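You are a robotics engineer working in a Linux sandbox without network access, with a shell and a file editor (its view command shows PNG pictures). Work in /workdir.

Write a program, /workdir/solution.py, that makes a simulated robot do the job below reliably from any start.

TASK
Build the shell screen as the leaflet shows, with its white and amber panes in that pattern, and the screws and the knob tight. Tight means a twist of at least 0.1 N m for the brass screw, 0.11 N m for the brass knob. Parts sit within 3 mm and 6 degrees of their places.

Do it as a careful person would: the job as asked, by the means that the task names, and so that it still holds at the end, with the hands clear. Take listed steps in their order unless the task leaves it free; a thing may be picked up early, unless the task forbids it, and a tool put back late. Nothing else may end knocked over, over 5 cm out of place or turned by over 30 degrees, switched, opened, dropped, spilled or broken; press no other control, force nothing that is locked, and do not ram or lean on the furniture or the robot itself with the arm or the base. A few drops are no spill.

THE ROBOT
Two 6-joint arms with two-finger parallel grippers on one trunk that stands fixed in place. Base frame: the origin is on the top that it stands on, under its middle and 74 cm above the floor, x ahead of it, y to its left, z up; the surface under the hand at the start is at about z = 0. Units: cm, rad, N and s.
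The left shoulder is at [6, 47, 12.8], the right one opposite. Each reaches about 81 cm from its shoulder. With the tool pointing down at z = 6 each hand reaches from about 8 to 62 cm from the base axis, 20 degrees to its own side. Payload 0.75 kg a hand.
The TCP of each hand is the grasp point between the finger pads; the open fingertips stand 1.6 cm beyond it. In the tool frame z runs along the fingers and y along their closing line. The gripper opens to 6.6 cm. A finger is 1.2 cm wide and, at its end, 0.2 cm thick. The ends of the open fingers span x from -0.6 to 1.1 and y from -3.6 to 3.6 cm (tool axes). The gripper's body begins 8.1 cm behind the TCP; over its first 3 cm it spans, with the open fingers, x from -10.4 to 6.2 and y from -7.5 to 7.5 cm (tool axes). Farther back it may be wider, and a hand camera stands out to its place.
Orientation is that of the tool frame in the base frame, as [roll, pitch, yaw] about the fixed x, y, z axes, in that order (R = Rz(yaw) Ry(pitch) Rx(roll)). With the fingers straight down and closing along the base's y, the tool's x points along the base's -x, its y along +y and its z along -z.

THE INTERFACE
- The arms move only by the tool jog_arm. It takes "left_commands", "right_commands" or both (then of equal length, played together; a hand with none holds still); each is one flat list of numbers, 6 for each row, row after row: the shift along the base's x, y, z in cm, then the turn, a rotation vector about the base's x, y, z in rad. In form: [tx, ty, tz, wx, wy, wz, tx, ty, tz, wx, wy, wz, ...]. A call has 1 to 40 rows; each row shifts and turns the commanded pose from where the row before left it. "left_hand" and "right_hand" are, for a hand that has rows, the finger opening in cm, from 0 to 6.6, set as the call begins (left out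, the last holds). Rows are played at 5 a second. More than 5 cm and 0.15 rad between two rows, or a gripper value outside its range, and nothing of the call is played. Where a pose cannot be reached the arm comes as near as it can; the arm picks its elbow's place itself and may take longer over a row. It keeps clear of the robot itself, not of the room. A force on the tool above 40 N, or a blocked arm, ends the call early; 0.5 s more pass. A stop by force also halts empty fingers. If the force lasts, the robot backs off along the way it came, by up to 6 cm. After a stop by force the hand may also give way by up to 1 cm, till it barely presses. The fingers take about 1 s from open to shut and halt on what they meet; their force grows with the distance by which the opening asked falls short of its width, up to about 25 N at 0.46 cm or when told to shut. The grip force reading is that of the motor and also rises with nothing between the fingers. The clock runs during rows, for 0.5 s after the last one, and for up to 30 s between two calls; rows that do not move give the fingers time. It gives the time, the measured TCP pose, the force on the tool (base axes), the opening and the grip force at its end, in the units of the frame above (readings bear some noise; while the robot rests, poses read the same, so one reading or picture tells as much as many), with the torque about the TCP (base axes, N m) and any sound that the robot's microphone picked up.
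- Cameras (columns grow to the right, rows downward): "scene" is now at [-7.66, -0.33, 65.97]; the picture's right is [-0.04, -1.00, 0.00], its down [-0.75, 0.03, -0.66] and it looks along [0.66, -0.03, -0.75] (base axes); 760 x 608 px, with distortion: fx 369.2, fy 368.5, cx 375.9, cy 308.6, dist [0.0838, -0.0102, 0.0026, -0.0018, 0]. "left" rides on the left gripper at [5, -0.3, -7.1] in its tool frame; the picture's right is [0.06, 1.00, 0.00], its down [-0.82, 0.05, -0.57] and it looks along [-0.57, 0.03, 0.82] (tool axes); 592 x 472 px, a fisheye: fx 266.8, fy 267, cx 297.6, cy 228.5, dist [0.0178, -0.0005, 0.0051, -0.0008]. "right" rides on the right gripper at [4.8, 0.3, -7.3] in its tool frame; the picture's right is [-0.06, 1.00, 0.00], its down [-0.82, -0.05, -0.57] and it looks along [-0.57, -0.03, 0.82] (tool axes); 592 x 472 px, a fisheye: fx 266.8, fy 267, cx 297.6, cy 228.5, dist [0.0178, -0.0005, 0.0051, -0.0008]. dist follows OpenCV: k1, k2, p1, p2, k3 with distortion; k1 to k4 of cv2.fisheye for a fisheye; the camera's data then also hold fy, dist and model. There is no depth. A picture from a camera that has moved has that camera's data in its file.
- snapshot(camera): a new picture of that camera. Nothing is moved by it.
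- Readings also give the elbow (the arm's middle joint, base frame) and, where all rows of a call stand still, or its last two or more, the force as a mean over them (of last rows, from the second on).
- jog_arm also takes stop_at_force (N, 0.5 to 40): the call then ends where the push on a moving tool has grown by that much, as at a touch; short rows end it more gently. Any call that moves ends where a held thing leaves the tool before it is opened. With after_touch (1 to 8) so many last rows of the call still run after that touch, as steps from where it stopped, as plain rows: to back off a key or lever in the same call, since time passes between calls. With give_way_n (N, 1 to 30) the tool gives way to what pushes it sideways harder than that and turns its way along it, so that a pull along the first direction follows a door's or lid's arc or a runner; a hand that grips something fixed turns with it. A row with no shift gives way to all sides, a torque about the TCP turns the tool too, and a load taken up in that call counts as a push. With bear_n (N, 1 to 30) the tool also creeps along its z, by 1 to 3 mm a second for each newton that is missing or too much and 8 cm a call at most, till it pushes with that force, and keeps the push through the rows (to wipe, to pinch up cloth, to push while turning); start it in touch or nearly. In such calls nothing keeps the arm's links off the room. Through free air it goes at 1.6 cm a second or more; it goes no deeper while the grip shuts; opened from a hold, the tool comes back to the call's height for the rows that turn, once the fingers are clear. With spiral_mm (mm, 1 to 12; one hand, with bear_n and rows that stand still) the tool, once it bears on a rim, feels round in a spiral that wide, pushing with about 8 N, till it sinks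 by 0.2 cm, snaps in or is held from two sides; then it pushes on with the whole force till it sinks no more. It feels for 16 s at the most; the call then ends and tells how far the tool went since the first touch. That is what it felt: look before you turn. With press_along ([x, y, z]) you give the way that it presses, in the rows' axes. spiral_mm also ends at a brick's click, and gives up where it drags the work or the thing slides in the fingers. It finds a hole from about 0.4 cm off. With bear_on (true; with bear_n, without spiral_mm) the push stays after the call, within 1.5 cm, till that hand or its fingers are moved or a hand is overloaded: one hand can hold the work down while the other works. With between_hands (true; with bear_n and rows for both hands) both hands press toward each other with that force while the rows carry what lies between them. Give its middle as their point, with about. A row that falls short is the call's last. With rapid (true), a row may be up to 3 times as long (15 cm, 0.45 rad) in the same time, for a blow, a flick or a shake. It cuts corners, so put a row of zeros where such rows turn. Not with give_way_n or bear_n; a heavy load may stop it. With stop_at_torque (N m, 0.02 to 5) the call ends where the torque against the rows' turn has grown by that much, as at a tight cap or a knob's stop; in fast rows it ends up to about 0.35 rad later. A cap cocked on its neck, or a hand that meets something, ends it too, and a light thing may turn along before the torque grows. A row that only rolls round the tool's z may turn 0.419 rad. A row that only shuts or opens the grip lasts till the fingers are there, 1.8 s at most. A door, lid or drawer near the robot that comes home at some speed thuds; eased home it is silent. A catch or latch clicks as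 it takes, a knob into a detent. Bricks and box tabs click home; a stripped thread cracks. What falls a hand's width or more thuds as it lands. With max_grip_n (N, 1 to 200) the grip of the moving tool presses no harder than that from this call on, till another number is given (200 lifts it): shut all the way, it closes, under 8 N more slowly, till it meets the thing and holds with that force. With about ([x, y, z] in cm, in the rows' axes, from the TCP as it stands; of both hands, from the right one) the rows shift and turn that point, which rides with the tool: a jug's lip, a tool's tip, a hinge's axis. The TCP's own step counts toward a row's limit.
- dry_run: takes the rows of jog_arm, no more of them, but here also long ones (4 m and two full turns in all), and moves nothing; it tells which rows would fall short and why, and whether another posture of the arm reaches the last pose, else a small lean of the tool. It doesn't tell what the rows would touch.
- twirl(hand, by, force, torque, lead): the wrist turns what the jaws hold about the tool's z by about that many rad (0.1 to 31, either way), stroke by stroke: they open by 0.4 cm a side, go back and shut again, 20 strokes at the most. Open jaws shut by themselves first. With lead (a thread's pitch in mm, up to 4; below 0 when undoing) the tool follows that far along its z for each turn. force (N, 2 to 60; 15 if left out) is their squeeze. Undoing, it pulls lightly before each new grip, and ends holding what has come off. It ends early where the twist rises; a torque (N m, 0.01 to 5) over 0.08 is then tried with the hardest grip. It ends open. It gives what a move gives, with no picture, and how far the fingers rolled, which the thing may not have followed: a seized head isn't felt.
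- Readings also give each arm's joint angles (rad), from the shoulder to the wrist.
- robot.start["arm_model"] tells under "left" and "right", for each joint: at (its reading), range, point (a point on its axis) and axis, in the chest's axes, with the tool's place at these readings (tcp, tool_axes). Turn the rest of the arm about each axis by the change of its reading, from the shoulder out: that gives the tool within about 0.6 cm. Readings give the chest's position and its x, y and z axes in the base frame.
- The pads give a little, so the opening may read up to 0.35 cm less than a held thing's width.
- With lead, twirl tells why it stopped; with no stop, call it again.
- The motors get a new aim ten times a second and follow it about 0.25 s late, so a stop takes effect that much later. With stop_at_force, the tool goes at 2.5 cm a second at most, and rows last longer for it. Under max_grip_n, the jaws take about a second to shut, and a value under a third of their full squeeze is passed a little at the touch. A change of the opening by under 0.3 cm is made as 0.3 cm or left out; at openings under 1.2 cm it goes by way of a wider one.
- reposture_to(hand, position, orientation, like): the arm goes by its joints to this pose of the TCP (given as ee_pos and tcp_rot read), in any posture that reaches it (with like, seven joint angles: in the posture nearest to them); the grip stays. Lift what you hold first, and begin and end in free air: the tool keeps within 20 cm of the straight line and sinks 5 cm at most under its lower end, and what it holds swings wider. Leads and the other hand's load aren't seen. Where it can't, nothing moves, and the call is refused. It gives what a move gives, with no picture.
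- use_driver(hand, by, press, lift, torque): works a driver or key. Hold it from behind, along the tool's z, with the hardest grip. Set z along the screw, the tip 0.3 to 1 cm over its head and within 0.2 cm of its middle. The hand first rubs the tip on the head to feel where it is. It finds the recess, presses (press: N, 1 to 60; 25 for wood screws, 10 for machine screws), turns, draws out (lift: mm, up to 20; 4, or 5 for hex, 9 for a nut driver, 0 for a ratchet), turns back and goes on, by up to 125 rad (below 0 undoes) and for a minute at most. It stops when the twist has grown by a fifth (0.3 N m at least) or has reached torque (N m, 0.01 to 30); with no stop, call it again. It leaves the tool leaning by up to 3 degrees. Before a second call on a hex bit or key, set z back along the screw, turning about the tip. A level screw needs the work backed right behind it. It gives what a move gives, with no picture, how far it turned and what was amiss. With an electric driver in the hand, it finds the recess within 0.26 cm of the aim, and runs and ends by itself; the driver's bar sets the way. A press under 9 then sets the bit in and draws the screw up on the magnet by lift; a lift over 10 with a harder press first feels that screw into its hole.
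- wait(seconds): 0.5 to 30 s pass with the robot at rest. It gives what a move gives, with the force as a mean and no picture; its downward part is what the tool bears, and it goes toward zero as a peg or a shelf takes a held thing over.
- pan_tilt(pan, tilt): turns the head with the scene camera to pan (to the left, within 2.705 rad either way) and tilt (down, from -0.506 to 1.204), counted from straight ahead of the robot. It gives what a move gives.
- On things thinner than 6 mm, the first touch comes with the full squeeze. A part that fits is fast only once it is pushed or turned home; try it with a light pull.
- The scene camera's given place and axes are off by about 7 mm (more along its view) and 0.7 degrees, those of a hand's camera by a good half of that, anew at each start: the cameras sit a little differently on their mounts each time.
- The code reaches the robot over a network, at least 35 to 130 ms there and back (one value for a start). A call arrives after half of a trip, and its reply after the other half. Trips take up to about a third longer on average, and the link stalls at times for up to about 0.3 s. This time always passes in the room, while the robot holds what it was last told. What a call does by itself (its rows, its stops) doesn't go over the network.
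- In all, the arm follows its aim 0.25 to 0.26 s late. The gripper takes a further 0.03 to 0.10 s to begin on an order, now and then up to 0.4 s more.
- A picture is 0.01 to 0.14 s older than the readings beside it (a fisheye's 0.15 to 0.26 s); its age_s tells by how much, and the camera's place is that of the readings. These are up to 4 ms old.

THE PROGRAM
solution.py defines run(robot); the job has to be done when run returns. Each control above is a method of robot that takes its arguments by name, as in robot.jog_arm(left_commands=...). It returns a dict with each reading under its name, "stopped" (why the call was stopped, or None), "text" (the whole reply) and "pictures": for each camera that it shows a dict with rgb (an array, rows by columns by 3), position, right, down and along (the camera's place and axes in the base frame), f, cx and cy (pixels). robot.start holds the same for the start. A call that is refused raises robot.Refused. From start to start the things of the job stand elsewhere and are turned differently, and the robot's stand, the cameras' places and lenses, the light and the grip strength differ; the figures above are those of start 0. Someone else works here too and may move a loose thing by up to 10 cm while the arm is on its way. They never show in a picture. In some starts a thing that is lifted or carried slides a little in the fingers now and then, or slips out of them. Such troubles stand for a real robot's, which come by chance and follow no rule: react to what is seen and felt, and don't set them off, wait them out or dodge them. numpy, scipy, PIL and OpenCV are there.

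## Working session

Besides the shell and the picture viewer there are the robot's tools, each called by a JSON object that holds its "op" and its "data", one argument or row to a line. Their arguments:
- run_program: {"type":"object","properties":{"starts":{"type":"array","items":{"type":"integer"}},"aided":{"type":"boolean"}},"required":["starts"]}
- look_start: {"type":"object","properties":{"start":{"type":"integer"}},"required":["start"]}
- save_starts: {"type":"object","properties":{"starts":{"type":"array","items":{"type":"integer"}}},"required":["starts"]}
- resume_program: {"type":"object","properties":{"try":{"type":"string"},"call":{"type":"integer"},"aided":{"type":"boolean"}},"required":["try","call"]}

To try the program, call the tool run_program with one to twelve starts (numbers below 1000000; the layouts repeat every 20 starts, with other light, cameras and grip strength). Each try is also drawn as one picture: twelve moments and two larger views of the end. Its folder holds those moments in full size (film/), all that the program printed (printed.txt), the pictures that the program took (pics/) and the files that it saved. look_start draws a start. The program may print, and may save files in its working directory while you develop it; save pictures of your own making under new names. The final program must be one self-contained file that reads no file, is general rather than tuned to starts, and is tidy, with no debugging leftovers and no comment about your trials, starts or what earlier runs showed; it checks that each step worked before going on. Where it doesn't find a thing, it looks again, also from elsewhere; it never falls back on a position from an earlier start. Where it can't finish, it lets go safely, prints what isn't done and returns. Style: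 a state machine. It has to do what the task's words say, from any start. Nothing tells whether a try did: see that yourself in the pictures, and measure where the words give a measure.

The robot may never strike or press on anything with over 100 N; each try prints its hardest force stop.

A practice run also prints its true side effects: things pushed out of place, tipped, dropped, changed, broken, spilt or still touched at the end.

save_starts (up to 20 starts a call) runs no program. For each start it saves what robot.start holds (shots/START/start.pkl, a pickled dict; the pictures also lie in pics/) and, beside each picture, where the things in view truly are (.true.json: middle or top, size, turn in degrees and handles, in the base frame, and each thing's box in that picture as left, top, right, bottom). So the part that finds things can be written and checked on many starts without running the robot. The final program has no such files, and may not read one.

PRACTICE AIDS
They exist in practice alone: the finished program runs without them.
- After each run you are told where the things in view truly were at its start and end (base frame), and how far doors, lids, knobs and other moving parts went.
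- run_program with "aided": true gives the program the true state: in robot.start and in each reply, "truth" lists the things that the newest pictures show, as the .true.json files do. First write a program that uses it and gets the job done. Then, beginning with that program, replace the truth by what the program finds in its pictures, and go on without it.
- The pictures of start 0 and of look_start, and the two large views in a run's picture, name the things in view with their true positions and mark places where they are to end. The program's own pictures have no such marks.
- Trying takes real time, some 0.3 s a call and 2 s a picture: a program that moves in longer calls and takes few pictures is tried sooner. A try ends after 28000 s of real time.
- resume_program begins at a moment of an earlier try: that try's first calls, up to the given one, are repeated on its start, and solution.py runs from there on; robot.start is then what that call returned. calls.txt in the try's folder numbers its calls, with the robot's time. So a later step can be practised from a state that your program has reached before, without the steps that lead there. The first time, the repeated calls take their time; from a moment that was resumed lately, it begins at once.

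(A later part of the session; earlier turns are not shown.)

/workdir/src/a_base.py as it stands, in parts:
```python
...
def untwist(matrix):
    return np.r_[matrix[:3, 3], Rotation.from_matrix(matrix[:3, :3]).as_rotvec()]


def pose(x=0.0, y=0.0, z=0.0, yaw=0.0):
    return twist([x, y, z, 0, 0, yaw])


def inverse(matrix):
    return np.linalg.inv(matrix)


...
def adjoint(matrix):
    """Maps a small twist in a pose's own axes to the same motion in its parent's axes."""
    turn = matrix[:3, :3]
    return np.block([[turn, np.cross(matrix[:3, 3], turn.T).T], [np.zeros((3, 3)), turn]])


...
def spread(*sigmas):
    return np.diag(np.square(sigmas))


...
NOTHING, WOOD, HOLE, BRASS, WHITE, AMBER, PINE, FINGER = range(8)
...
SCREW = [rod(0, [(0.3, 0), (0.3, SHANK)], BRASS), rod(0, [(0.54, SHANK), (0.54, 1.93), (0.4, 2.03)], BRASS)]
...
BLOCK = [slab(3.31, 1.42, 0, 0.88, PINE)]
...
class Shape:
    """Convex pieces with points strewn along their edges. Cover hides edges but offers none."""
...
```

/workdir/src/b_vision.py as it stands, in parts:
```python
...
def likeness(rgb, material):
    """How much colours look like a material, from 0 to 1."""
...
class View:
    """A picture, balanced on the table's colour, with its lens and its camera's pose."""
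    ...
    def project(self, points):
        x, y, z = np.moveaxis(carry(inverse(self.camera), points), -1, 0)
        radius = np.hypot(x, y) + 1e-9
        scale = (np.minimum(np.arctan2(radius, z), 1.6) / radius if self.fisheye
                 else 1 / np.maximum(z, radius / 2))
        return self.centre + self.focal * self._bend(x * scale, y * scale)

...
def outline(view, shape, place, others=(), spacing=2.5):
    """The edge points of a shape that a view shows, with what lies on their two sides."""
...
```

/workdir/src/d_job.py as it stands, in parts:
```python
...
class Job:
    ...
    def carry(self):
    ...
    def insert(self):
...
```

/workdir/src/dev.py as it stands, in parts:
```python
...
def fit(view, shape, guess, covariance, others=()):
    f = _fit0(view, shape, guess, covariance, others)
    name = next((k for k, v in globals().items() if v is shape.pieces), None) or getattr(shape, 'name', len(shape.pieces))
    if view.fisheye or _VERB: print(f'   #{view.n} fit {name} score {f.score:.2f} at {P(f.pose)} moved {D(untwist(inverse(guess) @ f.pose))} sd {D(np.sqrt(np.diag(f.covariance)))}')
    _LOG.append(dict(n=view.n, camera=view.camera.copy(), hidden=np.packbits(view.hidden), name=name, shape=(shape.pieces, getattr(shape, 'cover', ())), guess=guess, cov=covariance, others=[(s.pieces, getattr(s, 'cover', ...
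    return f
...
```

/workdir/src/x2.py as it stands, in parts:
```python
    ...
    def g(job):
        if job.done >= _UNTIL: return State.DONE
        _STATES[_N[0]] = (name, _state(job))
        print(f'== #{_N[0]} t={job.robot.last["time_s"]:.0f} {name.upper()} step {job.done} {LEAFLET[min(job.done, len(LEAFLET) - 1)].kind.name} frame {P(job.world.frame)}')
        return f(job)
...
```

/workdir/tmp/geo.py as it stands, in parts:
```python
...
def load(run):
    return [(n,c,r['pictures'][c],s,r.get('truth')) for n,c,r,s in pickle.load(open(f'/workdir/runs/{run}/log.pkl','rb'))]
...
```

```bash
cd /workdir && cat src/dev.py src/x2.py src/x3.py; cat tmp/fv.py; ls runs; ls runs/021*; cat runs/021*/printed.txt | tail -70
```

```text
# ============================ DEV ONLY ============================
import pickle as _pk, time as _time, traceback as _tb, base64 as _b64, zlib as _zl
np.set_printoptions(precision=2, suppress=True, linewidth=200)
_LOG = []; _TRUTH = {}; _N = [0]; _FITS = []; _T0 = _time.time()
def P(m):
    e = Rotation.from_matrix(m[:3, :3]).as_euler('xyz', degrees=True)
    return f"({m[0,3]:.2f},{m[1,3]:.2f},{m[2,3]:.2f}|{e[0]:.1f},{e[1]:.1f},{e[2]:.1f})"
def H(m): return P(m @ DOWNWARD)
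def D(d): return f"[{d[0]:.2f} {d[1]:.2f} {d[2]:.2f}|{np.degrees(d[3]):.1f} {np.degrees(d[4]):.1f} {np.degrees(d[5]):.1f}]"
class _Spy:
    def __init__(s, robot): s._r = robot; s.start = robot.start; s.Refused = robot.Refused; s.last = robot.start
    def __getattr__(s, name):
        f = getattr(s._r, name)
        def call(**kw):
            r = f(**kw); _N[0] += 1
            if name != 'snapshot' and name != 'dry_run':
                s.last = r
                extra = [l for l in r['text'].split('\n') if not l.startswith(('left', 'right', 'time_s', 'chest', 'head pan'))]
                if extra or r['stopped']: print('   #%d' % _N[0], name, 'STOP' if r['stopped'] else '', r['stopped'] or '', ' / '.join(extra)[:700])
            if r.get('truth'): _TRUTH['t'] = r['truth']
            return r
        return call
_fit0, _align0, _view0, _follow0 = fit, align_edges, View.__init__, Arm.follow
def _vinit(s, picture, camera):
    _view0(s, picture, camera); s.n = _N[0]; s.picture = picture; s.marks = []; _FITS.append(s)
View.__init__ = _vinit
def align_edges(view, edges, place, guess, covariance):
    f = _align0(view, edges, place, guess, covariance)
    view.marks.append((view.project(carry(guess, edges.points)), view.project(carry(f.pose, edges.points)), f.score))
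    return f
def fit(view, shape, guess, covariance, others=()):
    f = _fit0(view, shape, guess, covariance, others)
    name = next((k for k, v in globals().items() if v is shape.pieces), None) or getattr(shape, 'name', len(shape.pieces))
    if view.fisheye or _VERB: print(f'   #{view.n} fit {name} score {f.score:.2f} at {P(f.pose)} moved {D(untwist(inverse(guess) @ f.pose))} sd {D(np.sqrt(np.diag(f.covariance)))}')
    _LOG.append(dict(n=view.n, camera=view.camera.copy(), hidden=np.packbits(view.hidden), name=name, shape=(shape.pieces, getattr(shape, 'cover', ())), guess=guess, cov=covariance, others=[(s.pieces, getattr(s, 'cover', ()), p) for s, p in others], pose=f.pose, score=f.score))
    return f
_shape0 = Shape.__init__
def _sinit(s, pieces, cover=()): _shape0(s, pieces, cover); s.cover = cover
Shape.__init__ = _sinit
_VERB = 0
def _follow(s, path, **kw):
    try: _follow0(s, path, **kw)
    finally:
        r = s.robot.last
        print(f"   #{_N[0]} {s.side} -> {H(path[-1])} err {D(gap(s.tool, path[-1]))} F {r[s.side + '_ft_force']} w {s.width} {'T' if kw.get('touching') else ''}")
Arm.follow = _follow
def _dump():
    pics = {}
    for v in _FITS:
        pics[v.n] = dict(v.picture, rgb=cv2.imencode('.png', v.picture['rgb'])[1], marks=v.marks, camera=v.camera)
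    _pk.dump((pics, _LOG), open('fits.pkl', 'wb'))
    print('calls', _N[0], 'real', round(_time.time() - _T0))
def _state(job):
    for a in job.arms.values(): a.robot = None
    r = job.robot; job.robot = job.world.robot = None
    cls = (Job, Arm, Calibration, Kinematics, Shape)
    def enc(o):
        if isinstance(o, cls): return ('obj', type(o).__name__, {k: enc(v) for k, v in vars(o).items() if not (type(o) is Calibration and k == 'arms')})
        if isinstance(o, dict): return {k: enc(v) for k, v in o.items()}
        if type(o) in (list, tuple): return type(o)(enc(v) for v in o)
        if isinstance(o, Enum): return ('enum', o.name)
        return o
    b = _pk.dumps(enc(job))
    job.robot = job.world.robot = r
    for a in job.arms.values(): a.robot = r
    return b
def _restore(b, robot):
    def dec(o):
        if type(o) is tuple and o and isinstance(o[0], str) and o[0] == 'obj':
            x = object.__new__(globals()[o[1]]); x.__dict__.update({k: dec(v) for k, v in o[2].items()}); return x
        if type(o) is tuple and o and isinstance(o[0], str) and o[0] == 'enum': return State[o[1]]
        if isinstance(o, dict): return {k: dec(v) for k, v in o.items()}
        if type(o) in (list, tuple): return type(o)(dec(v) for v in o)
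        return o
    job = dec(_pk.loads(b)); job.robot = job.world.robot = robot; job.world.arms = job.arms
    for a in job.arms.values(): a.robot = robot
    return job
_STATES = {}
def _wrap_state(name):
    f = getattr(Job, name)
    def g(job):
        if job.done >= _UNTIL: return State.DONE
        _STATES[_N[0]] = (name, _state(job))
        print(f'== #{_N[0]} t={job.robot.last["time_s"]:.0f} {name.upper()} step {job.done} {LEAFLET[min(job.done, len(LEAFLET) - 1)].kind.name} frame {P(job.world.frame)}')
        return f(job)
    setattr(Job, name, g)
for _s in State:
    if hasattr(Job, _s.name.lower()): _wrap_state(_s.name.lower())
def run(robot):
    robot = _Spy(robot)
    try:
        if _RESUME:
            _N[0], name, b = _RESUME
            job = _restore(_zl.decompress(_b64.b64decode(b)), robot)
            _after_resume(job)
            job.run(State[name.upper()])
        else: Job(robot).run()
    except Exception: _tb.print_exc(file=__import__('sys').stdout)
    _pk.dump(_STATES, open('states.pkl', 'wb'))
    _dump()
def _after_resume(job): pass
def run(robot):
    robot = _Spy(robot); np.set_printoptions(precision=1, sign=' ')
    a = Arm(robot, 'left'); a.move(hand(22, 6, 24, .2))
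    q0 = a.chain.solve(a.aim, a.joints); e = np.eye(6)[SHOULDER]
    def rows(path):
        ps = [a.chain.forward(q0 + x * e)[0] for x in [0] + list(path)]
        return [gap(y, x) for x, y in zip(ps, ps[1:])]
    for step, n in ((.0005, 2), (.001, 2), (.002, 2), (.004, 1), (.008, 1), (.0005, 8), (.001, 8)):
        print('step mm', step * 450, n)
        for k in range(7):
            up = list(np.arange(1, n + 1) * step * (-1) ** k)
            q, T = a.joints, a.tool
            r = a._jog(rows(up + up[-2::-1] + [0] * 4))
            J = adjoint(pose(*-a.tool[:3, 3])) @ a.chain.forward(a.joints)[1]
            tau = J.T @ np.r_[np.array(r['left_ft_force']) / 100, r['left_torque']]
            print('    q-aim', (a.joints - q0) * 1e3, 'raw', (np.array(r['left_joint angles'])[JOINTS] - q0) * 1e3, 'dx', gap(a.tool, T) * [10, 10, 10, 1e3, 1e3, 1e3], 'tau', tau * 10)
    print(r['text'])
"""fv.py RUN n1 n2 ... [-z zoom] [-c cols] [--raw] [--crop x0,y0,x1,y1 (rotated coords)] : pictures with fits"""
import sys,pickle,glob,cv2,numpy as np,argparse
p=argparse.ArgumentParser();p.add_argument('run');p.add_argument('n',type=int,nargs='+');p.add_argument('-z',type=float,default=1);p.add_argument('-c',type=int,default=3);p.add_argument('--raw',action='store_true');p.add_argument('--both',action='store_true');p.add_argument('--crop');p.add_argument('-g',type=float,default=1);a=p.parse_args()
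pics,log=pickle.load(open(glob.glob(f'/workdir/runs/{a.run}*/fits.pkl')[0],'rb'))
out=[]
for n in a.n:
  for raw in ((1,0) if a.both else (a.raw,)):
    q=pics[n]; im=cv2.imdecode(q["rgb"],1).copy(); h,w=im.shape[:2]; fish=q['model']=='fisheye'
    im=(255*(im/255.)**(1/a.g)).astype(np.uint8)
    if fish: im=im[::-1,::-1]
    x0,y0,x1,y1=map(int,a.crop.split(',')) if a.crop else (0,0,w,h)
    im=cv2.resize(np.ascontiguousarray(im[y0:y1,x0:x1]),None,fx=a.z,fy=a.z,interpolation=cv2.INTER_CUBIC)
    if not raw:
      for g,f,s in q['marks']:
        for pts,c in ((f,(0,255,0) if s>.5 else (255,0,255)),):
            if fish: pts=[w-1,h-1]-pts
            for x,y in ((pts-[x0,y0]+.5)*a.z-.5).round().astype(int): cv2.circle(im,(int(x),int(y)),1 if a.z>2.5 else 0,c,-1)
    cv2.putText(im,str(n),(3,14),0,.5,(0,255,255),1); out.append(im)
H=max(i.shape[0] for i in out);W=max(i.shape[1] for i in out);c=min(a.c,len(out))
M=np.zeros((H*((len(out)+c-1)//c),W*c,3),np.uint8)
for i,im in enumerate(out): M[i//c*H:i//c*H+im.shape[0],i%c*W:i%c*W+im.shape[1]]=im
cv2.imwrite('/workdir/tmp/a.png',M[...,::-1])
002_start0
003_start0
004_start0
005_start0
006_start0
006_start3
007_start3
008_start0
009_start0
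010_start0
011_start0
012_start0
013_start3
014_start0
015_start0
015_start5
016_start0
017_start7
018_start7
019_start0
020_start0
021_start0
calls.txt
film
film.png
fits.pkl
pics
printed.txt
solution.py
states.pkl
== #573 t=1031 CHECK step 11 top rail frame (24.00,-2.17,-0.01|-0.0,0.0,-11.2)
   #574 right -> (22.00,-31.00,26.00|0.0,-0.0,34.4) err [0.13 0.07 0.14|-0.1 -0.4 -0.2] F [3.6, 2.1, 2.4] w 6.55 
   #575 left -> (27.11,13.54,25.13|-0.0,-37.3,-101.1) err [-0.02 0.11 -0.13|0.3 -0.3 -0.0] F [-3.8, 1.2, -4.5] w 6.57 
   #576 fit 33 score 0.78 at (24.01,-2.15,-0.03|-0.0,0.0,-11.2) moved [0.00 0.02 -0.01|0.0 0.0 -0.0] sd [0.02 0.02 0.03|0.1 0.1 0.1]
   #576 fit RAIL score 0.85 at (24.03,-2.15,16.13|-0.3,0.2,-11.2) moved [0.00 0.01 -0.00|-0.2 0.2 -0.1] sd [0.07 0.05 0.03|0.4 0.3 0.6]
CHECK top rail 0.8540725379289312 [ 0.    0.01 -0.   -0.    0.   -0.  ]
== #576 t=1038 PARK step 12 screw frame (24.01,-2.16,-0.01|-0.0,0.0,-11.2)
== #576 t=1038 FIND step 12 screw frame (24.01,-2.16,-0.01|-0.0,0.0,-11.2)
   #578 right -> (41.84,-35.79,9.55|0.0,-0.0,17.4) err [0.04 -0.16 -0.07|-0.0 -0.3 -0.2] F [1.7, 0.2, -0.4] w 4.05 
   #579 fit SCREW score 0.94 at (41.81,-35.67,0.40|0.0,0.0,17.4) moved [0.00 0.12 0.00|0.0 0.0 0.0] sd [0.04 0.03 0.08|0.6 0.6 4.5]
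== #579 t=1044 GRASP step 12 screw frame (24.01,-2.16,-0.01|-0.0,0.0,-11.2)
   #580 right -> (41.81,-35.67,6.55|0.0,-0.0,17.6) err [0.07 0.18 0.16|0.0 -0.1 0.1] F [3.7, 1.4, -0.3] w 3.07 
   #581 fit SCREW score 0.94 at (41.83,-35.70,0.40|-0.0,0.0,17.6) moved [0.01 -0.04 0.00|-0.0 0.0 0.0] sd [0.04 0.02 0.07|0.6 0.6 1.7]
   #582 right -> (41.83,-35.70,4.35|-0.0,-0.0,17.6) err [-0.00 0.02 0.07|-0.2 -0.2 0.1] F [0.5, 0.8, 0.3] w 3.07 
   #583 right -> (41.83,-35.70,3.55|-0.0,-0.0,17.6) err [0.08 -0.01 -0.06|-0.1 -0.2 0.1] F [0.3, 1.2, -0.1] w 3.07 
   #585 right -> (41.90,-35.71,7.49|-0.1,-0.2,17.7) err [0.04 0.01 -0.44|-0.1 0.3 0.2] F [4.5, 2.5, -1.1] w 0.97 
   #586 fit SCREW score 0.98 at (41.94,-35.73,3.90|-0.1,-1.2,17.8) moved [0.11 -0.00 -0.04|-0.0 -1.4 0.0] sd [0.05 0.02 0.08|0.7 0.9 0.6]
== #586 t=1055 CARRY step 12 screw frame (24.01,-2.16,-0.01|-0.0,0.0,-11.2)
   #587 left -> (20.52,14.85,23.81|-0.0,-37.3,-101.2) err [-0.00 -0.26 0.29|-0.6 -0.8 -0.0] F [0.6, -2.4, 1.7] w 6.57 
   #588 right -> (13.68,-0.11,22.56|-0.0,1.4,-11.2) err [-0.10 0.01 0.24|0.8 0.1 0.1] F [2.1, 9.5, 6.1] w 0.97 
   #589 fit 34 score 0.79 at (24.04,-2.14,-0.10|-0.1,0.0,-11.1) moved [0.02 0.03 -0.09|-0.1 -0.0 0.1] sd [0.03 0.02 0.03|0.1 0.1 0.1]
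   #589 fit SCREW score 0.84 at (13.54,-0.08,19.68|0.8,0.7,-11.2) moved [-0.00 -0.01 -0.02|-0.0 0.4 0.0] sd [0.05 0.02 0.08|0.6 0.9 0.6]
   seen right [-0.13 -0.02 19.69] [ 0.81  0.71 -0.03]
   #590 fit 34 score 0.89 at (24.08,-2.14,-0.01|-0.0,0.0,-11.2) moved [0.04 0.00 0.01|-0.0 0.0 -0.0] sd [0.01 0.02 0.01|0.1 0.1 0.1]
   #590 fit SCREW score 0.16 at (13.56,-0.07,19.69|0.8,0.7,-11.2) moved [-0.00 -0.00 0.01|0.0 -0.0 -0.0] sd [0.05 0.04 0.11|0.7 0.9 0.6]
   seen left [-0.13 -0.03 19.69] [ 0.82  0.69 -0.01]
== #590 t=1064 INSERT step 12 screw frame (24.07,-2.14,-0.02|-0.0,0.0,-11.2)
   #591 right -> (13.71,-0.07,21.47|-0.0,0.9,-11.2) err [-0.20 -0.07 -0.05|0.0 0.1 -0.0] F [-0.3, -0.3, -1.4] w 0.97 
   lined up 3 [ 0.02 -0.09 18.37]
   #595 fit 34 score 0.80 at (24.09,-2.21,-0.04|-0.1,-0.1,-11.2) moved [0.03 -0.07 -0.03|-0.1 -0.1 -0.0] sd [0.02 0.01 0.03|0.0 0.1 0.1]
   #595 fit SCREW score 0.84 at (13.69,-0.18,18.35|0.2,0.4,-11.5) moved [0.02 -0.00 -0.02|0.1 0.1 -0.0] sd [0.04 0.02 0.08|0.6 0.8 0.6]
   seen right [ 0.03 -0.07 18.37] [ 0.2   0.42 -0.33]
   #596 fit 34 score 0.89 at (24.05,-2.15,-0.02|-0.0,0.0,-11.2) moved [-0.00 0.02 -0.00|0.0 0.0 -0.0] sd [0.01 0.01 0.01|0.1 0.1 0.1]
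   #596 fit SCREW score 0.19 at (13.70,-0.17,18.36|0.2,0.4,-11.5) moved [-0.01 0.00 0.01|0.0 -0.0 0.0] sd [0.05 0.04 0.10|0.6 0.8 0.6]
   seen left [ 0.03 -0.08 18.37] [ 0.21  0.41 -0.33]
   lined up 0 [ 0.03 -0.08 18.37]
   dipped [ 0.    0.14 17.48] [0.1, 0.1, -0.5]
   #598 fit 34 score 0.81 at (24.05,-2.12,-0.03|-0.0,-0.1,-11.2) moved [-0.02 0.03 -0.01|0.0 -0.1 0.0] sd [0.02 0.02 0.03|0.0 0.1 0.1]
   #598 fit SCREW score 0.89 at (13.69,0.01,17.45|-0.8,0.9,-11.6) moved [-0.02 -0.01 -0.01|-0.1 0.5 -0.0] sd [0.08 0.03 0.09|0.8 1.6 0.6]
   seen right [ 0.02  0.09 17.48] [-0.79  0.96 -0.36]
   #599 fit 34 score 0.88 at (24.05,-2.16,-0.01|-0.0,0.0,-11.2) moved [0.01 -0.01 0.01|-0.0 0.0 -0.0] sd [0.01 0.01 0.01|0.1 0.1 0.1]
   #599 fit SCREW score 0.00 at (13.71,0.01,17.45|-0.8,0.9,-11.6) moved [0.00 -0.00 -0.00|-0.0 0.0 0.0] sd [0.08 0.04 0.12|0.8 1.6 0.6]
   seen left [ 0.02  0.09 17.47] [-0.78  0.95 -0.35]
== #599 t=1075 FASTEN step 12 screw frame (24.05,-2.15,-0.02|-0.0,-0.0,-11.2)
   #600 right -> (13.66,-0.05,19.54|-0.0,0.4,-11.2) err [0.05 0.03 1.10|1.6 0.0 0.1] F [0.4, 1.9, 9.2] w 0.97 T
   #601 fit 34 score 0.81 at (24.09,-2.17,-0.03|-0.0,-0.1,-11.3) moved [0.04 -0.02 -0.01|0.0 -0.1 -0.0] sd [0.02 0.02 0.03|0.0 0.1 0.1]
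   #601 fit SCREW score 0.89 at (13.70,0.03,17.44|1.6,0.6,-11.0) moved [-0.01 -0.01 -0.01|0.0 0.3 -0.0] sd [0.08 0.03 0.09|0.7 1.6 0.6]
   seen right [ 0.01  0.14 17.46] [1.59 0.64 0.21]
   #602 fit 34 score 0.88 at (24.04,-2.15,-0.03|-0.0,0.0,-11.3) moved [-0.00 0.02 -0.00|0.0 0.0 -0.0] sd [0.01 0.01 0.01|0.1 0.1 0.1]
   #602 fit SCREW score 0.00 at (13.70,0.04,17.44|1.6,0.6,-11.0) moved [0.00 -0.00 0.00|-0.0 0.0 -0.0] sd [0.08 0.04 0.12|0.7 1.6 0.6]
   seen left [ 0.01  0.13 17.46] [1.6  0.63 0.22]
   #603 left -> (22.00,31.00,26.00|0.0,-0.0,-34.4) err [-0.07 0.08 -0.20|-0.1 0.1 0.6] F [1.5, 0.2, -1.3] w 6.57 
   #604 twirl STOP the grip shut on nothing fingers rolled: 1.047 / strokes: 1 / stopped: the grip shut on nothing
(14.01,0.16,21.36|-0.6,-0.1,-94.4) [ 0.23  0.26 18.18]
   #606 right -> (14.12,0.11,25.34|-0.6,-0.1,-94.5) err [-0.18 -0.19 0.19|-0.4 0.1 0.3] F [-2.1, -12.9, -8.1] w 0.0 
== #606 t=1143 CHECK step 12 screw frame (24.05,-2.17,-0.02|-0.0,-0.0,-11.3)
   #607 right -> (22.00,-31.00,26.00|0.0,-0.0,34.4) err [0.10 0.09 -0.11|0.4 -1.1 -0.0] F [3.2, 3.8, 3.2] w 6.57 
   #608 left -> (20.56,14.85,25.24|0.0,-37.3,-101.3) err [-0.09 0.08 -0.06|0.3 -0.3 -0.0] F [-3.1, 0.5, -4.0] w 6.57 
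   #609 fit 34 score 0.87 at (24.07,-2.15,-0.02|-0.0,-0.0,-11.3) moved [0.02 0.03 0.00|-0.0 0.0 0.0] sd [0.01 0.02 0.02|0.1 0.1 0.1]
   #609 fit SCREW score 0.39 at (13.69,-0.07,16.25|-0.0,-0.1,-11.3) moved [-0.01 -0.00 0.01|0.0 -0.0 -0.0] sd [0.09 0.05 0.07|0.6 1.1 0.6]
CHECK screw 0.3854230714255366 [-0.01 -0.    0.01  0.   -0.   -0.  ]
calls 609 real 541
```

```bash
cd /workdir && python3 tmp/fv.py 021 595 598 601 605 -z 3 -c 2 --raw --crop 196,130,396,330 -g 1.3 && cp tmp/a.png tmp/b.png && python3 tmp/fv.py 021 596 599 602 609 -z 2 -c 2 --raw -g 1.3 --crop 146,86,496,386
```

```text
(no output)
```

View /workdir/tmp/b.png

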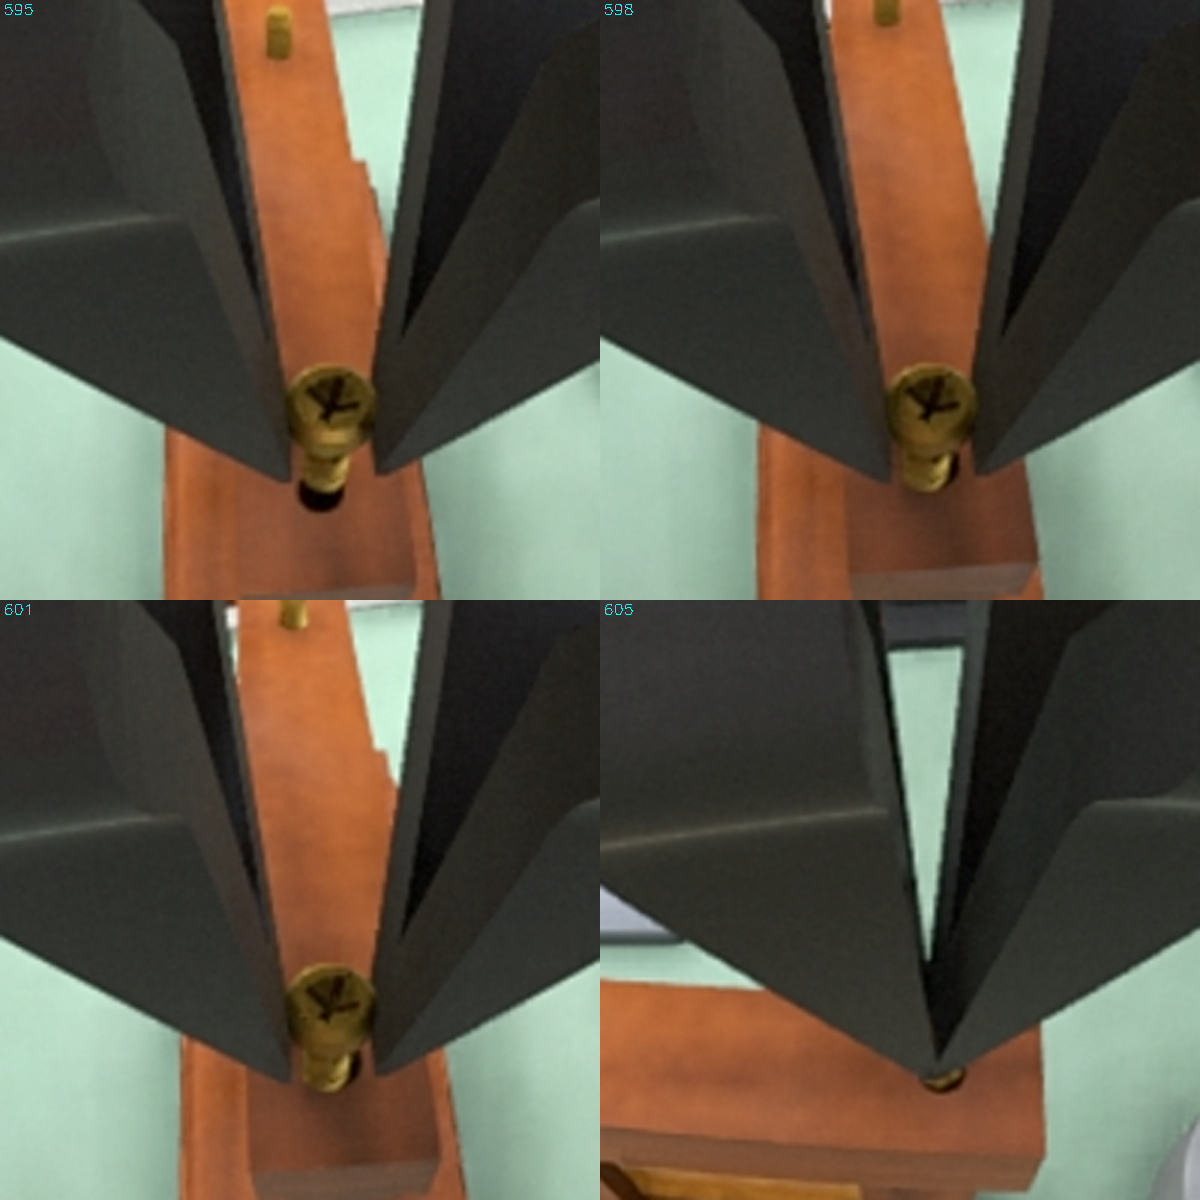

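View /workdir/tmp/a.png

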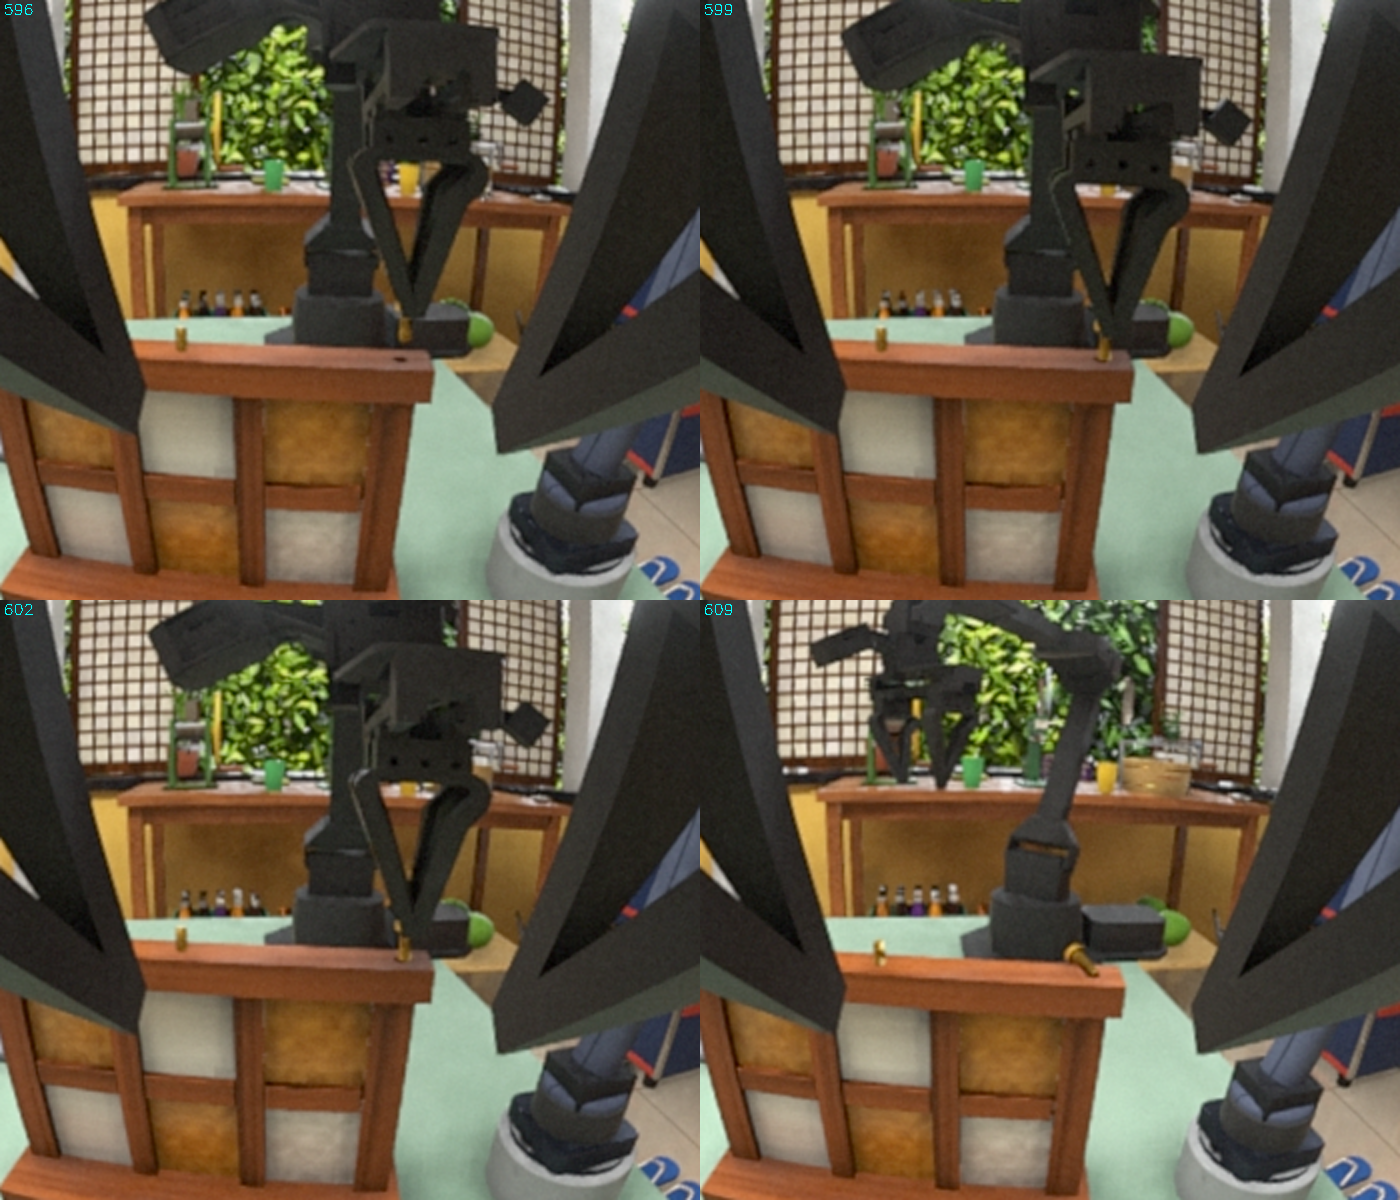

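```bash
cd /workdir && python3 - <<'E'
import json,glob
for s in (0,1,2):
    f=glob.glob(f'shots/{s}/pics/*scene*.true.json')+glob.glob(f'shots/{s}/*scene*.true.json')
    d=json.load(open(f[0]))
    for t in (d if isinstance(d,list) else d.get('things',d)):
        if any(k in json.dumps(t) for k in ('screw','knob','driver','rail')): print(s,json.dumps(t))
E
ls runs/021*/film runs/021*/pics | head -60
```

```text
0 {"name": "top rail", "centre": [34.0, -21.7, 1.9], "size": [24.1, 2.5, 2.9], "yaw": -8.0, "tilt": 0, "foot_top_z": [0.4, 3.3], "box": [462, 312, 485, 416]}
0 {"name": "brass screw", "centre": [41.7, -35.8, 1.4], "size": [1.1, 1.1, 2.0], "yaw": -98.0, "tilt": 0, "foot_top_z": [0.4, 2.4], "box": [528, 323, 533, 329]}
0 {"name": "brass screw", "centre": [41.3, -39.3, 1.4], "size": [1.1, 1.1, 2.0], "yaw": -98.0, "tilt": 0, "foot_top_z": [0.4, 2.4], "box": [544, 324, 550, 330]}
0 {"name": "brass knob", "centre": [42.0, -29.6, 1.8], "size": [2.6, 2.6, 2.8], "yaw": -98.0, "tilt": 0, "foot_top_z": [0.4, 3.2], "box": [493, 321, 507, 334]}
1 {"name": "top rail", "centre": [34.7, -20.6, 1.9], "size": [24.1, 2.5, 2.9], "yaw": -8.0, "tilt": 0, "foot_top_z": [0.4, 3.3], "box": [428, 305, 446, 389]}
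1 {"name": "brass screw", "centre": [42.2, -34.9, 1.4], "size": [1.1, 1.1, 2.0], "yaw": -98.0, "tilt": 0, "foot_top_z": [0.4, 2.4]}
1 {"name": "brass screw", "centre": [41.7, -38.3, 1.4], "size": [1.1, 1.1, 2.0], "yaw": -98.0, "tilt": 0, "foot_top_z": [0.4, 2.4]}
1 {"name": "brass knob", "centre": [42.6, -28.7, 1.8], "size": [2.6, 2.6, 2.8], "yaw": -98.0, "tilt": 0, "foot_top_z": [0.4, 3.2], "box": [454, 312, 465, 323]}
2 {"name": "top rail", "centre": [33.9, -14.6, 1.9], "size": [24.1, 2.5, 2.9], "yaw": -4.0, "tilt": 0, "foot_top_z": [0.4, 3.3], "box": [455, 307, 471, 405]}
2 {"name": "brass screw", "centre": [42.3, -28.3, 1.4], "size": [1.1, 1.1, 2.0], "yaw": -94.0, "tilt": 0, "foot_top_z": [0.4, 2.4], "box": [517, 321, 523, 326]}
2 {"name": "brass screw", "centre": [42.1, -31.8, 1.4], "size": [1.1, 1.1, 2.0], "yaw": -94.0, "tilt": 0, "foot_top_z": [0.4, 2.4], "box": [533, 322, 539, 328]}
2 {"name": "brass knob", "centre": [42.3, -22.1, 1.8], "size": [2.6, 2.6, 2.8], "yaw": -94.0, "tilt": 0, "foot_top_z": [0.4, 3.2], "box": [485, 316, 498, 330]}
runs/021_start0/film:
00_538s.png
01_568s.png
02_634s.png
03_668s.png
04_704s.png
05_785s.png
06_827s.png
07_922s.png
08_973s.png
09_1025s.png
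10_1141s.png
11_1154s.png

runs/021_start0/pics:
638_left.json
638_left.png
639_scene.json
639_scene.png
641_right.json
641_right.png
643_right.json
643_right.png
648_right.json
648_right.png
651_right.json
651_right.png
652_left.json
652_left.png
657_right.json
657_right.png
658_left.json
658_left.png
660_right.json
660_right.png
661_left.json
661_left.png
663_right.json
663_right.png
664_left.json
664_left.png
668_right.json
668_right.png
672_left.json
672_left.png
```

View /workdir/start0/pics/000_scene.png

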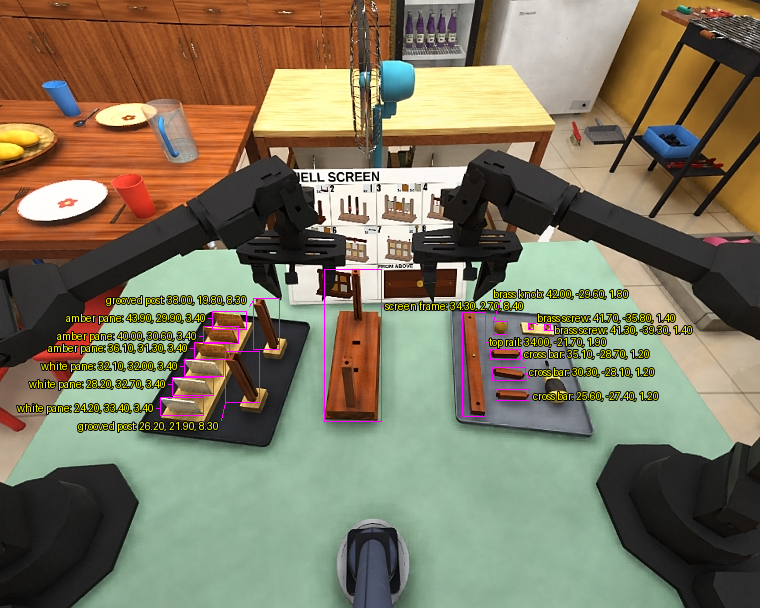

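```bash
cd /workdir && ls tmp | head -100 && cat > tmp/refit.py <<'E'
"""offline refit helpers"""
import sys,pickle,glob,cv2,numpy as np
sys.path.insert(0,'/workdir')
src='\n'.join(open('/workdir/src/'+f).read() for f in ['a_base.py','b_vision.py','c_arm.py','d_job.py'])
exec(src,globals())
np.set_printoptions(precision=2,suppress=True,linewidth=200)
def D(d): return f"[{d[0]:.2f} {d[1]:.2f} {d[2]:.2f}|{np.degrees(d[3]):.1f} {np.degrees(d[4]):.1f} {np.degrees(d[5]):.1f}]"
def load(run):
    return pickle.load(open(glob.glob(f'/workdir/runs/{run}*/fits.pkl')[0],'rb'))
def mkview(pics,e,hidden=True):
    q=dict(pics[e['n']]); q['rgb']=cv2.imdecode(q['rgb'],1)
    v=View(q,e['camera'])
    if hidden: v.hidden=np.unpackbits(e['hidden'])[:v.hidden.size].reshape(v.hidden.shape)
    return v
def others(e): return [(Shape(a,b),p) for a,b,p in e['others']]
def draw(v,sets,centre,half=40,z=6,g=1.3,mask=True):
    im=np.clip(v.rgb,0,255); im=(255*(im/255)**(1/g))
    if mask: im=im*np.where(v.hidden[...,None],[1,.7,.7],1)+v.hidden[...,None]*np.array([40,0,0])
    im=np.clip(im,0,255).astype(np.uint8)
    x0,y0=np.round(centre).astype(int)-half
    im=cv2.warpAffine(im,np.array([[z,0,-(x0-.5)*z-.5],[0,z,-(y0-.5)*z-.5]],float),(2*half*z,2*half*z),flags=cv2.INTER_CUBIC)
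    for pts,c in sets:
        for x,y in ((pts-[x0,y0]+.5)*z-.5).round().astype(int): cv2.circle(im,(int(x),int(y)),1,c,-1)
    return np.ascontiguousarray(im[::-1,::-1] if v.fisheye else im)
def save(ims,c=3):
    H=max(i.shape[0] for i in ims);W=max(i.shape[1] for i in ims);c=min(c,len(ims))
    M=np.zeros((H*((len(ims)+c-1)//c),W*c,3),np.uint8)
    for i,im in enumerate(ims): M[i//c*H:i//c*H+im.shape[0],i%c*W:i%c*W+im.shape[1]]=im
    cv2.imwrite('/workdir/tmp/a.png',M[...,::-1])
E
cat > tmp/r1.py <<'E'
exec(open('/workdir/tmp/refit.py').read())
pics,log=load('021'); ims=[]
for e in log:
    if e['name']=='SCREW' and e['n'] in (579,581,586,590,595,596,598,599,602):
        v=mkview(pics,e); sh=Shape(SCREW); o=others(e)
        ed=outline(v,sh,e['pose'],o,spacing=1)
        ims.append(draw(v,[(v.project(carry(e['pose'],ed.points)),(0,255,0))],v.project(carry(e['pose'],(0,0,1))),half=36))
save(ims)
E
python3 tmp/r1.py
```

```text
a.png
after.png
at.png
b.png
b_near.png
b_top.png
col.py
col2.py
drag1.png
drag2.png
drag3.png
e_in.png
e_top.png
f_diag.png
f_low.png
f_mort.png
f_side.png
f_side_hi.png
fing.pkl
fing.py
fing2.py
fv.py
geo.py
grip.png
grip_front.png
grip_side.png
grip_side_shut.png
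head.py
id.py
id2.py
id3.py
j0.png
j1.png
j10.png
j11.png
j12.png
j13.png
j2.png
j3.png
j4.png
j5.png
j6.png
j7.png
j8.png
j9.png
kcal.pkl
kcal.py
kcal2.py
kin0.py
l_diag.png
l_top.png
m0.png
m12.png
m16.png
m4.png
m8.png
mframe.pkl
mframe.py
mframe2.pkl
mframe2.py
mframe3.pkl
mframe3.py
mleft.py
mont.py
mtray.py
open0.8.png
open0.png
open1.6.png
open2.5.png
open4.png
open6.6.png
p_mouth.png
p_top.png
pane.png
pane_edge.png
pane_face.png
post.png
post2.png
post_at.png
post_grip.png
post_lift.png
post_pre.png
pre.png
r_end.png
r_side.png
r_top.png
s0.png
s_top.png
scene.png
st.py
tenon_a.png
tenon_b.png
tenon_c.png
tenon_d.png
vis0.py
x.png
z.py
```

View /workdir/tmp/a.png

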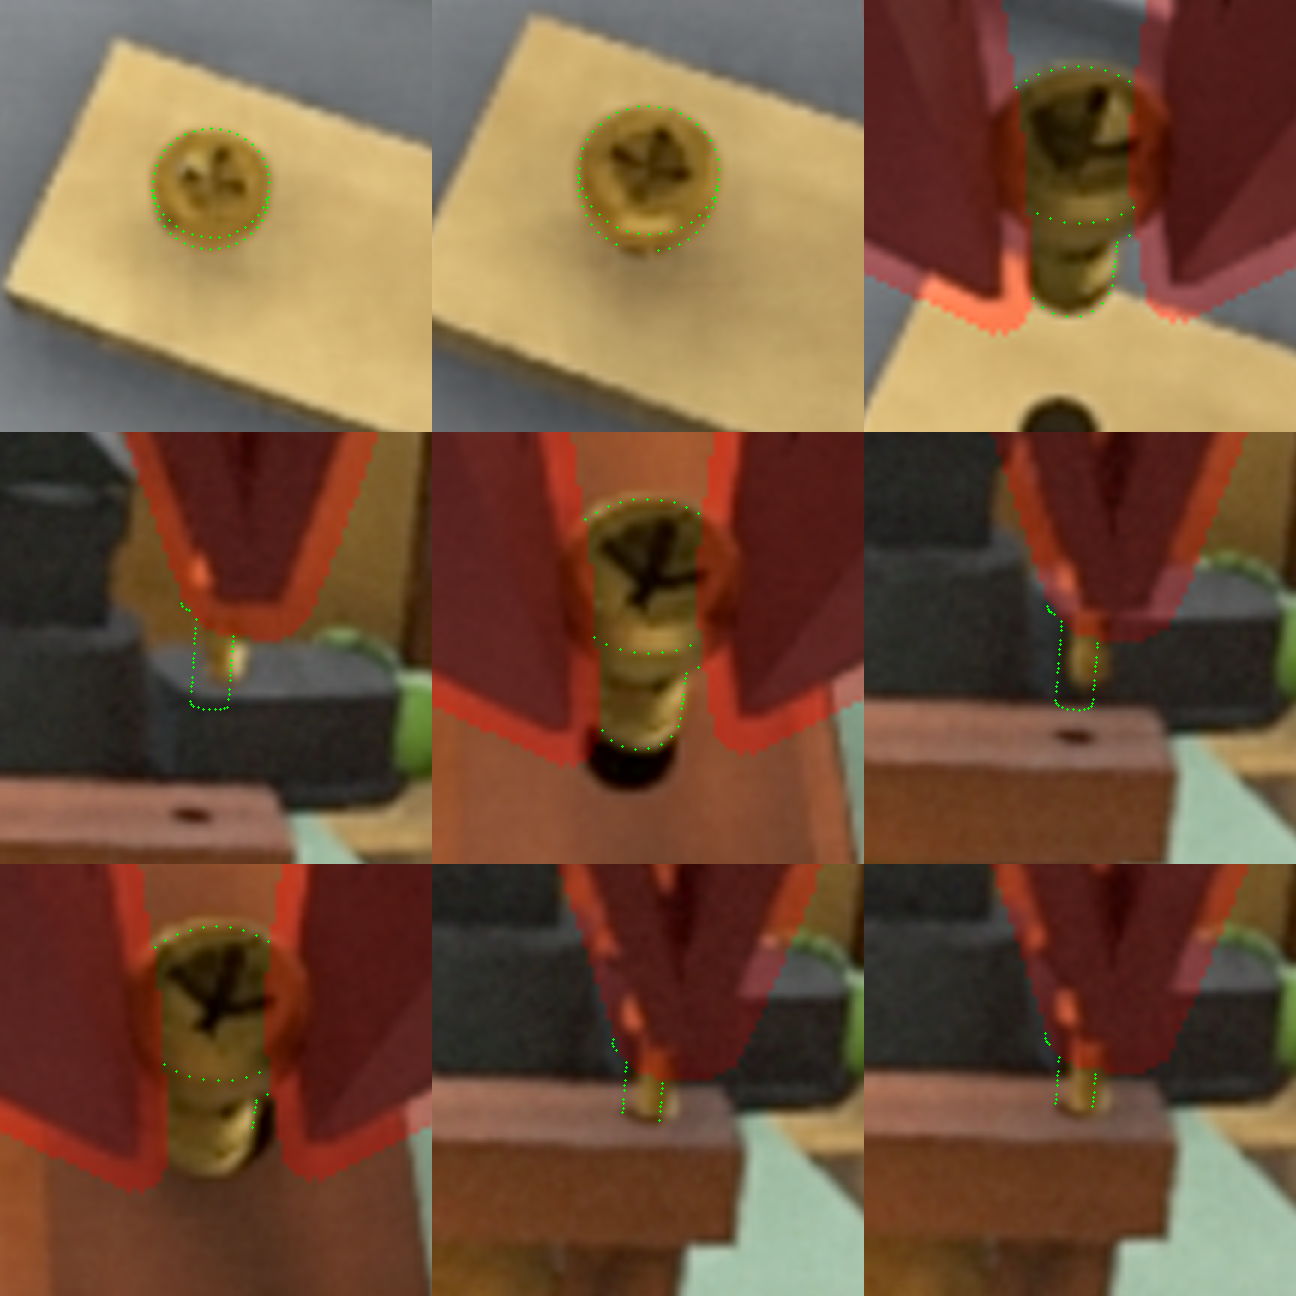

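```bash
cd /workdir && cat > tmp/r2.py <<'E'
exec(open('/workdir/tmp/refit.py').read())
pics,log=load('021'); ims=[]
for e in log:
    if e['name']=='SCREW' and e['n'] in (579,581,586):
        if e['n']!=586: bp=e['others'][0][2]
        v=mkview(pics,e); sh=Shape(BLOCK)
        f=fit(v,sh,bp,spread(.3,.3,.4,.01,.01,.05))
        print(e['n'],f.score,D(untwist(inverse(bp)@f.pose)),D(np.sqrt(np.diag(f.covariance))),f.pose[:3,3])
        ed=outline(v,sh,f.pose,spacing=2)
        ims.append(draw(v,[(v.project(carry(f.pose,ed.points)),(255,0,0))],v.project(carry(f.pose,(0,0,1))),half=110,z=2))
save(ims)
for run in ('019','020'):
  pics,log=load(run)
  for e in log:
    if e['name'] in('BAR','RAIL') and e['guess'][2,3]<1 and pics[e['n']]['model']=='fisheye':
        v=mkview(pics,e); f=fit(v,Shape(e['shape'][0]),e['guess'],spread(.3,.3,.4,.01,.01,.05))
        print(run,e['n'],e['name'],round(f.score,2),D(np.sqrt(np.diag(f.covariance))),f.pose[:3,3])
E
python3 tmp/r2.py
```

```text
579 0.778962294148252 [0.14 0.15 0.22|0.1 -0.0 0.2] [0.01 0.02 0.04|0.5 0.5 0.3] [ 41.51 -37.41   0.62]
581 0.9100969142216637 [0.11 0.14 0.22|0.2 0.1 0.1] [0.01 0.01 0.03|0.4 0.5 0.2] [ 41.52 -37.44   0.62]
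586 0.8010198294874459 [0.03 0.22 0.24|0.1 -0.0 -0.1] [0.01 0.01 0.03|0.5 0.5 0.3] [ 41.43 -37.51   0.64]
019 283 BAR 0.83 [0.05 0.02 0.12|0.5 0.6 0.3] [ 30.59 -27.9    0.53]
019 285 BAR 0.74 [0.05 0.02 0.09|0.5 0.6 0.3] [ 30.62 -27.77   0.38]
020 316 BAR 0.81 [0.05 0.02 0.12|0.5 0.6 0.3] [ 25.72 -27.28   0.3 ]
020 318 BAR 0.75 [0.05 0.02 0.09|0.5 0.6 0.3] [ 25.74 -27.22   0.32]
020 351 BAR 0.9 [0.04 0.02 0.10|0.6 0.5 0.3] [ 35.16 -28.58   0.62]
020 353 BAR 0.75 [0.06 0.02 0.10|0.5 0.6 0.3] [ 35.23 -28.43   0.37]
020 551 RAIL 0.99 [0.04 0.02 0.05|0.5 0.2 0.1] [ 34.11 -21.52   0.51]
020 553 RAIL 0.98 [0.03 0.01 0.03|0.5 0.1 0.0] [ 34.09 -21.6    0.54]
```

View /workdir/tmp/a.png

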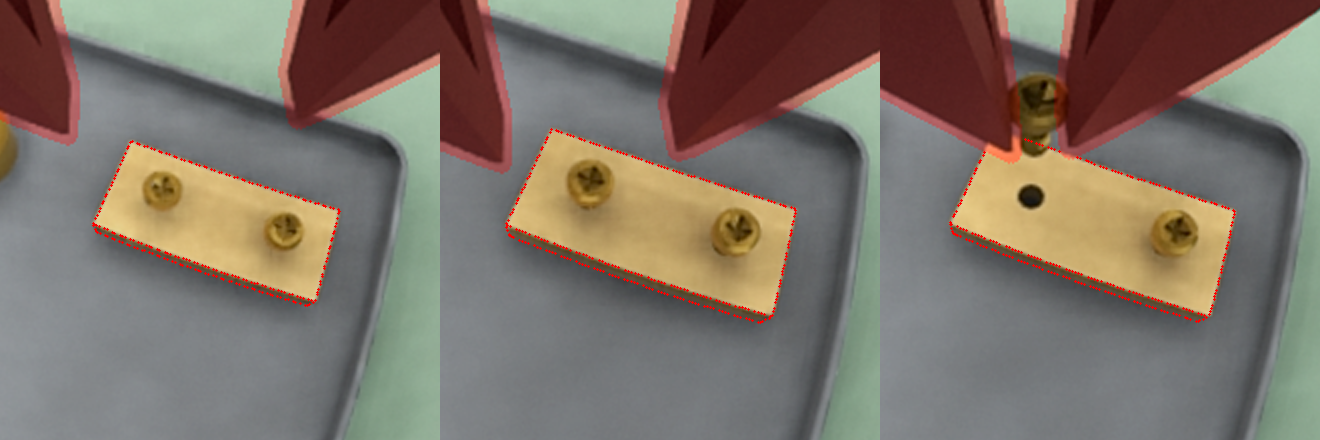

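```bash
cd /workdir && cat > tmp/r3.py <<'E'
exec(open('/workdir/tmp/refit.py').read())
pics,log=load('021'); ims=[]
E={e['n']:e for e in log if e['name']=='SCREW'}
for a,b in ((589,590),(595,596),(598,599),(601,602)):
    sh=Shape(SCREW); to=adjoint(pose(z=2)); cov=to@spread(.15,.03,.25,.015,.03,.01)@to.T
    v=mkview(pics,E[a]); f=fit(v,sh,E[a]['guess'],cov,others(E[a]))
    print(a,round(f.score,2),D(untwist(inverse(E[a]['pose'])@f.pose)),D(np.sqrt(np.diag(f.covariance))))
    rel=inverse(E[a]['pose'])@f.pose
    ims.append(draw(v,[(v.project(carry(f.pose,outline(v,sh,f.pose,others(E[a]),spacing=1).points)),(0,255,0))],v.project(carry(f.pose,(0,0,1))),half=30,z=5))
    v=mkview(pics,E[b]); g=fit(v,sh,E[b]['guess']@rel,f.covariance+spread(.03,.03,.08,.002,.002,.004),others(E[b]))
    print(b,round(g.score,2),D(untwist(inverse(E[b]['guess'])@g.pose)),D(np.sqrt(np.diag(g.covariance))))
    ims.append(draw(v,[(v.project(carry(g.pose,outline(v,sh,g.pose,others(E[b]),spacing=1).points)),(0,255,0))],v.project(carry(g.pose,(0,0,1))),half=30,z=5))
    c=np.round(v.project(carry(g.pose,(0,0,1)))).astype(int); L=likeness(v.rgb,BRASS)[c[1]-30:c[1]+30,c[0]-30:c[0]+30][::-1,::-1]
    ims.append(cv2.resize((L*255).astype(np.uint8),None,fx=5,fy=5)[...,None].repeat(3,2))
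save(ims,3)
E
python3 tmp/r3.py
```

```text
589 0.87 [0.03 -0.01 -0.04|-0.1 -0.1 -0.0] [0.06 0.02 0.12|0.7 0.9 0.6]
590 0.25 [0.02 -0.01 -0.02|-0.1 -0.1 -0.0] [0.06 0.04 0.13|0.7 0.9 0.6]
595 0.92 [0.02 -0.01 -0.04|-0.0 0.0 0.0] [0.06 0.02 0.12|0.7 0.8 0.6]
596 0.0 [-0.03 -0.00 0.09|0.0 -0.2 0.0] [0.06 0.04 0.12|0.7 0.8 0.6]
598 0.97 [0.01 -0.00 -0.03|0.0 -0.0 0.0] [0.11 0.03 0.15|0.8 1.6 0.6]
599 0.0 [0.01 -0.00 -0.03|0.0 -0.0 0.0] [0.11 0.04 0.17|0.8 1.6 0.6]
601 0.86 [0.01 -0.00 -0.01|-0.0 -0.0 0.0] [0.11 0.03 0.14|0.8 1.6 0.6]
602 0.0 [0.01 -0.00 -0.01|-0.0 -0.0 0.0] [0.11 0.04 0.16|0.8 1.6 0.6]
```

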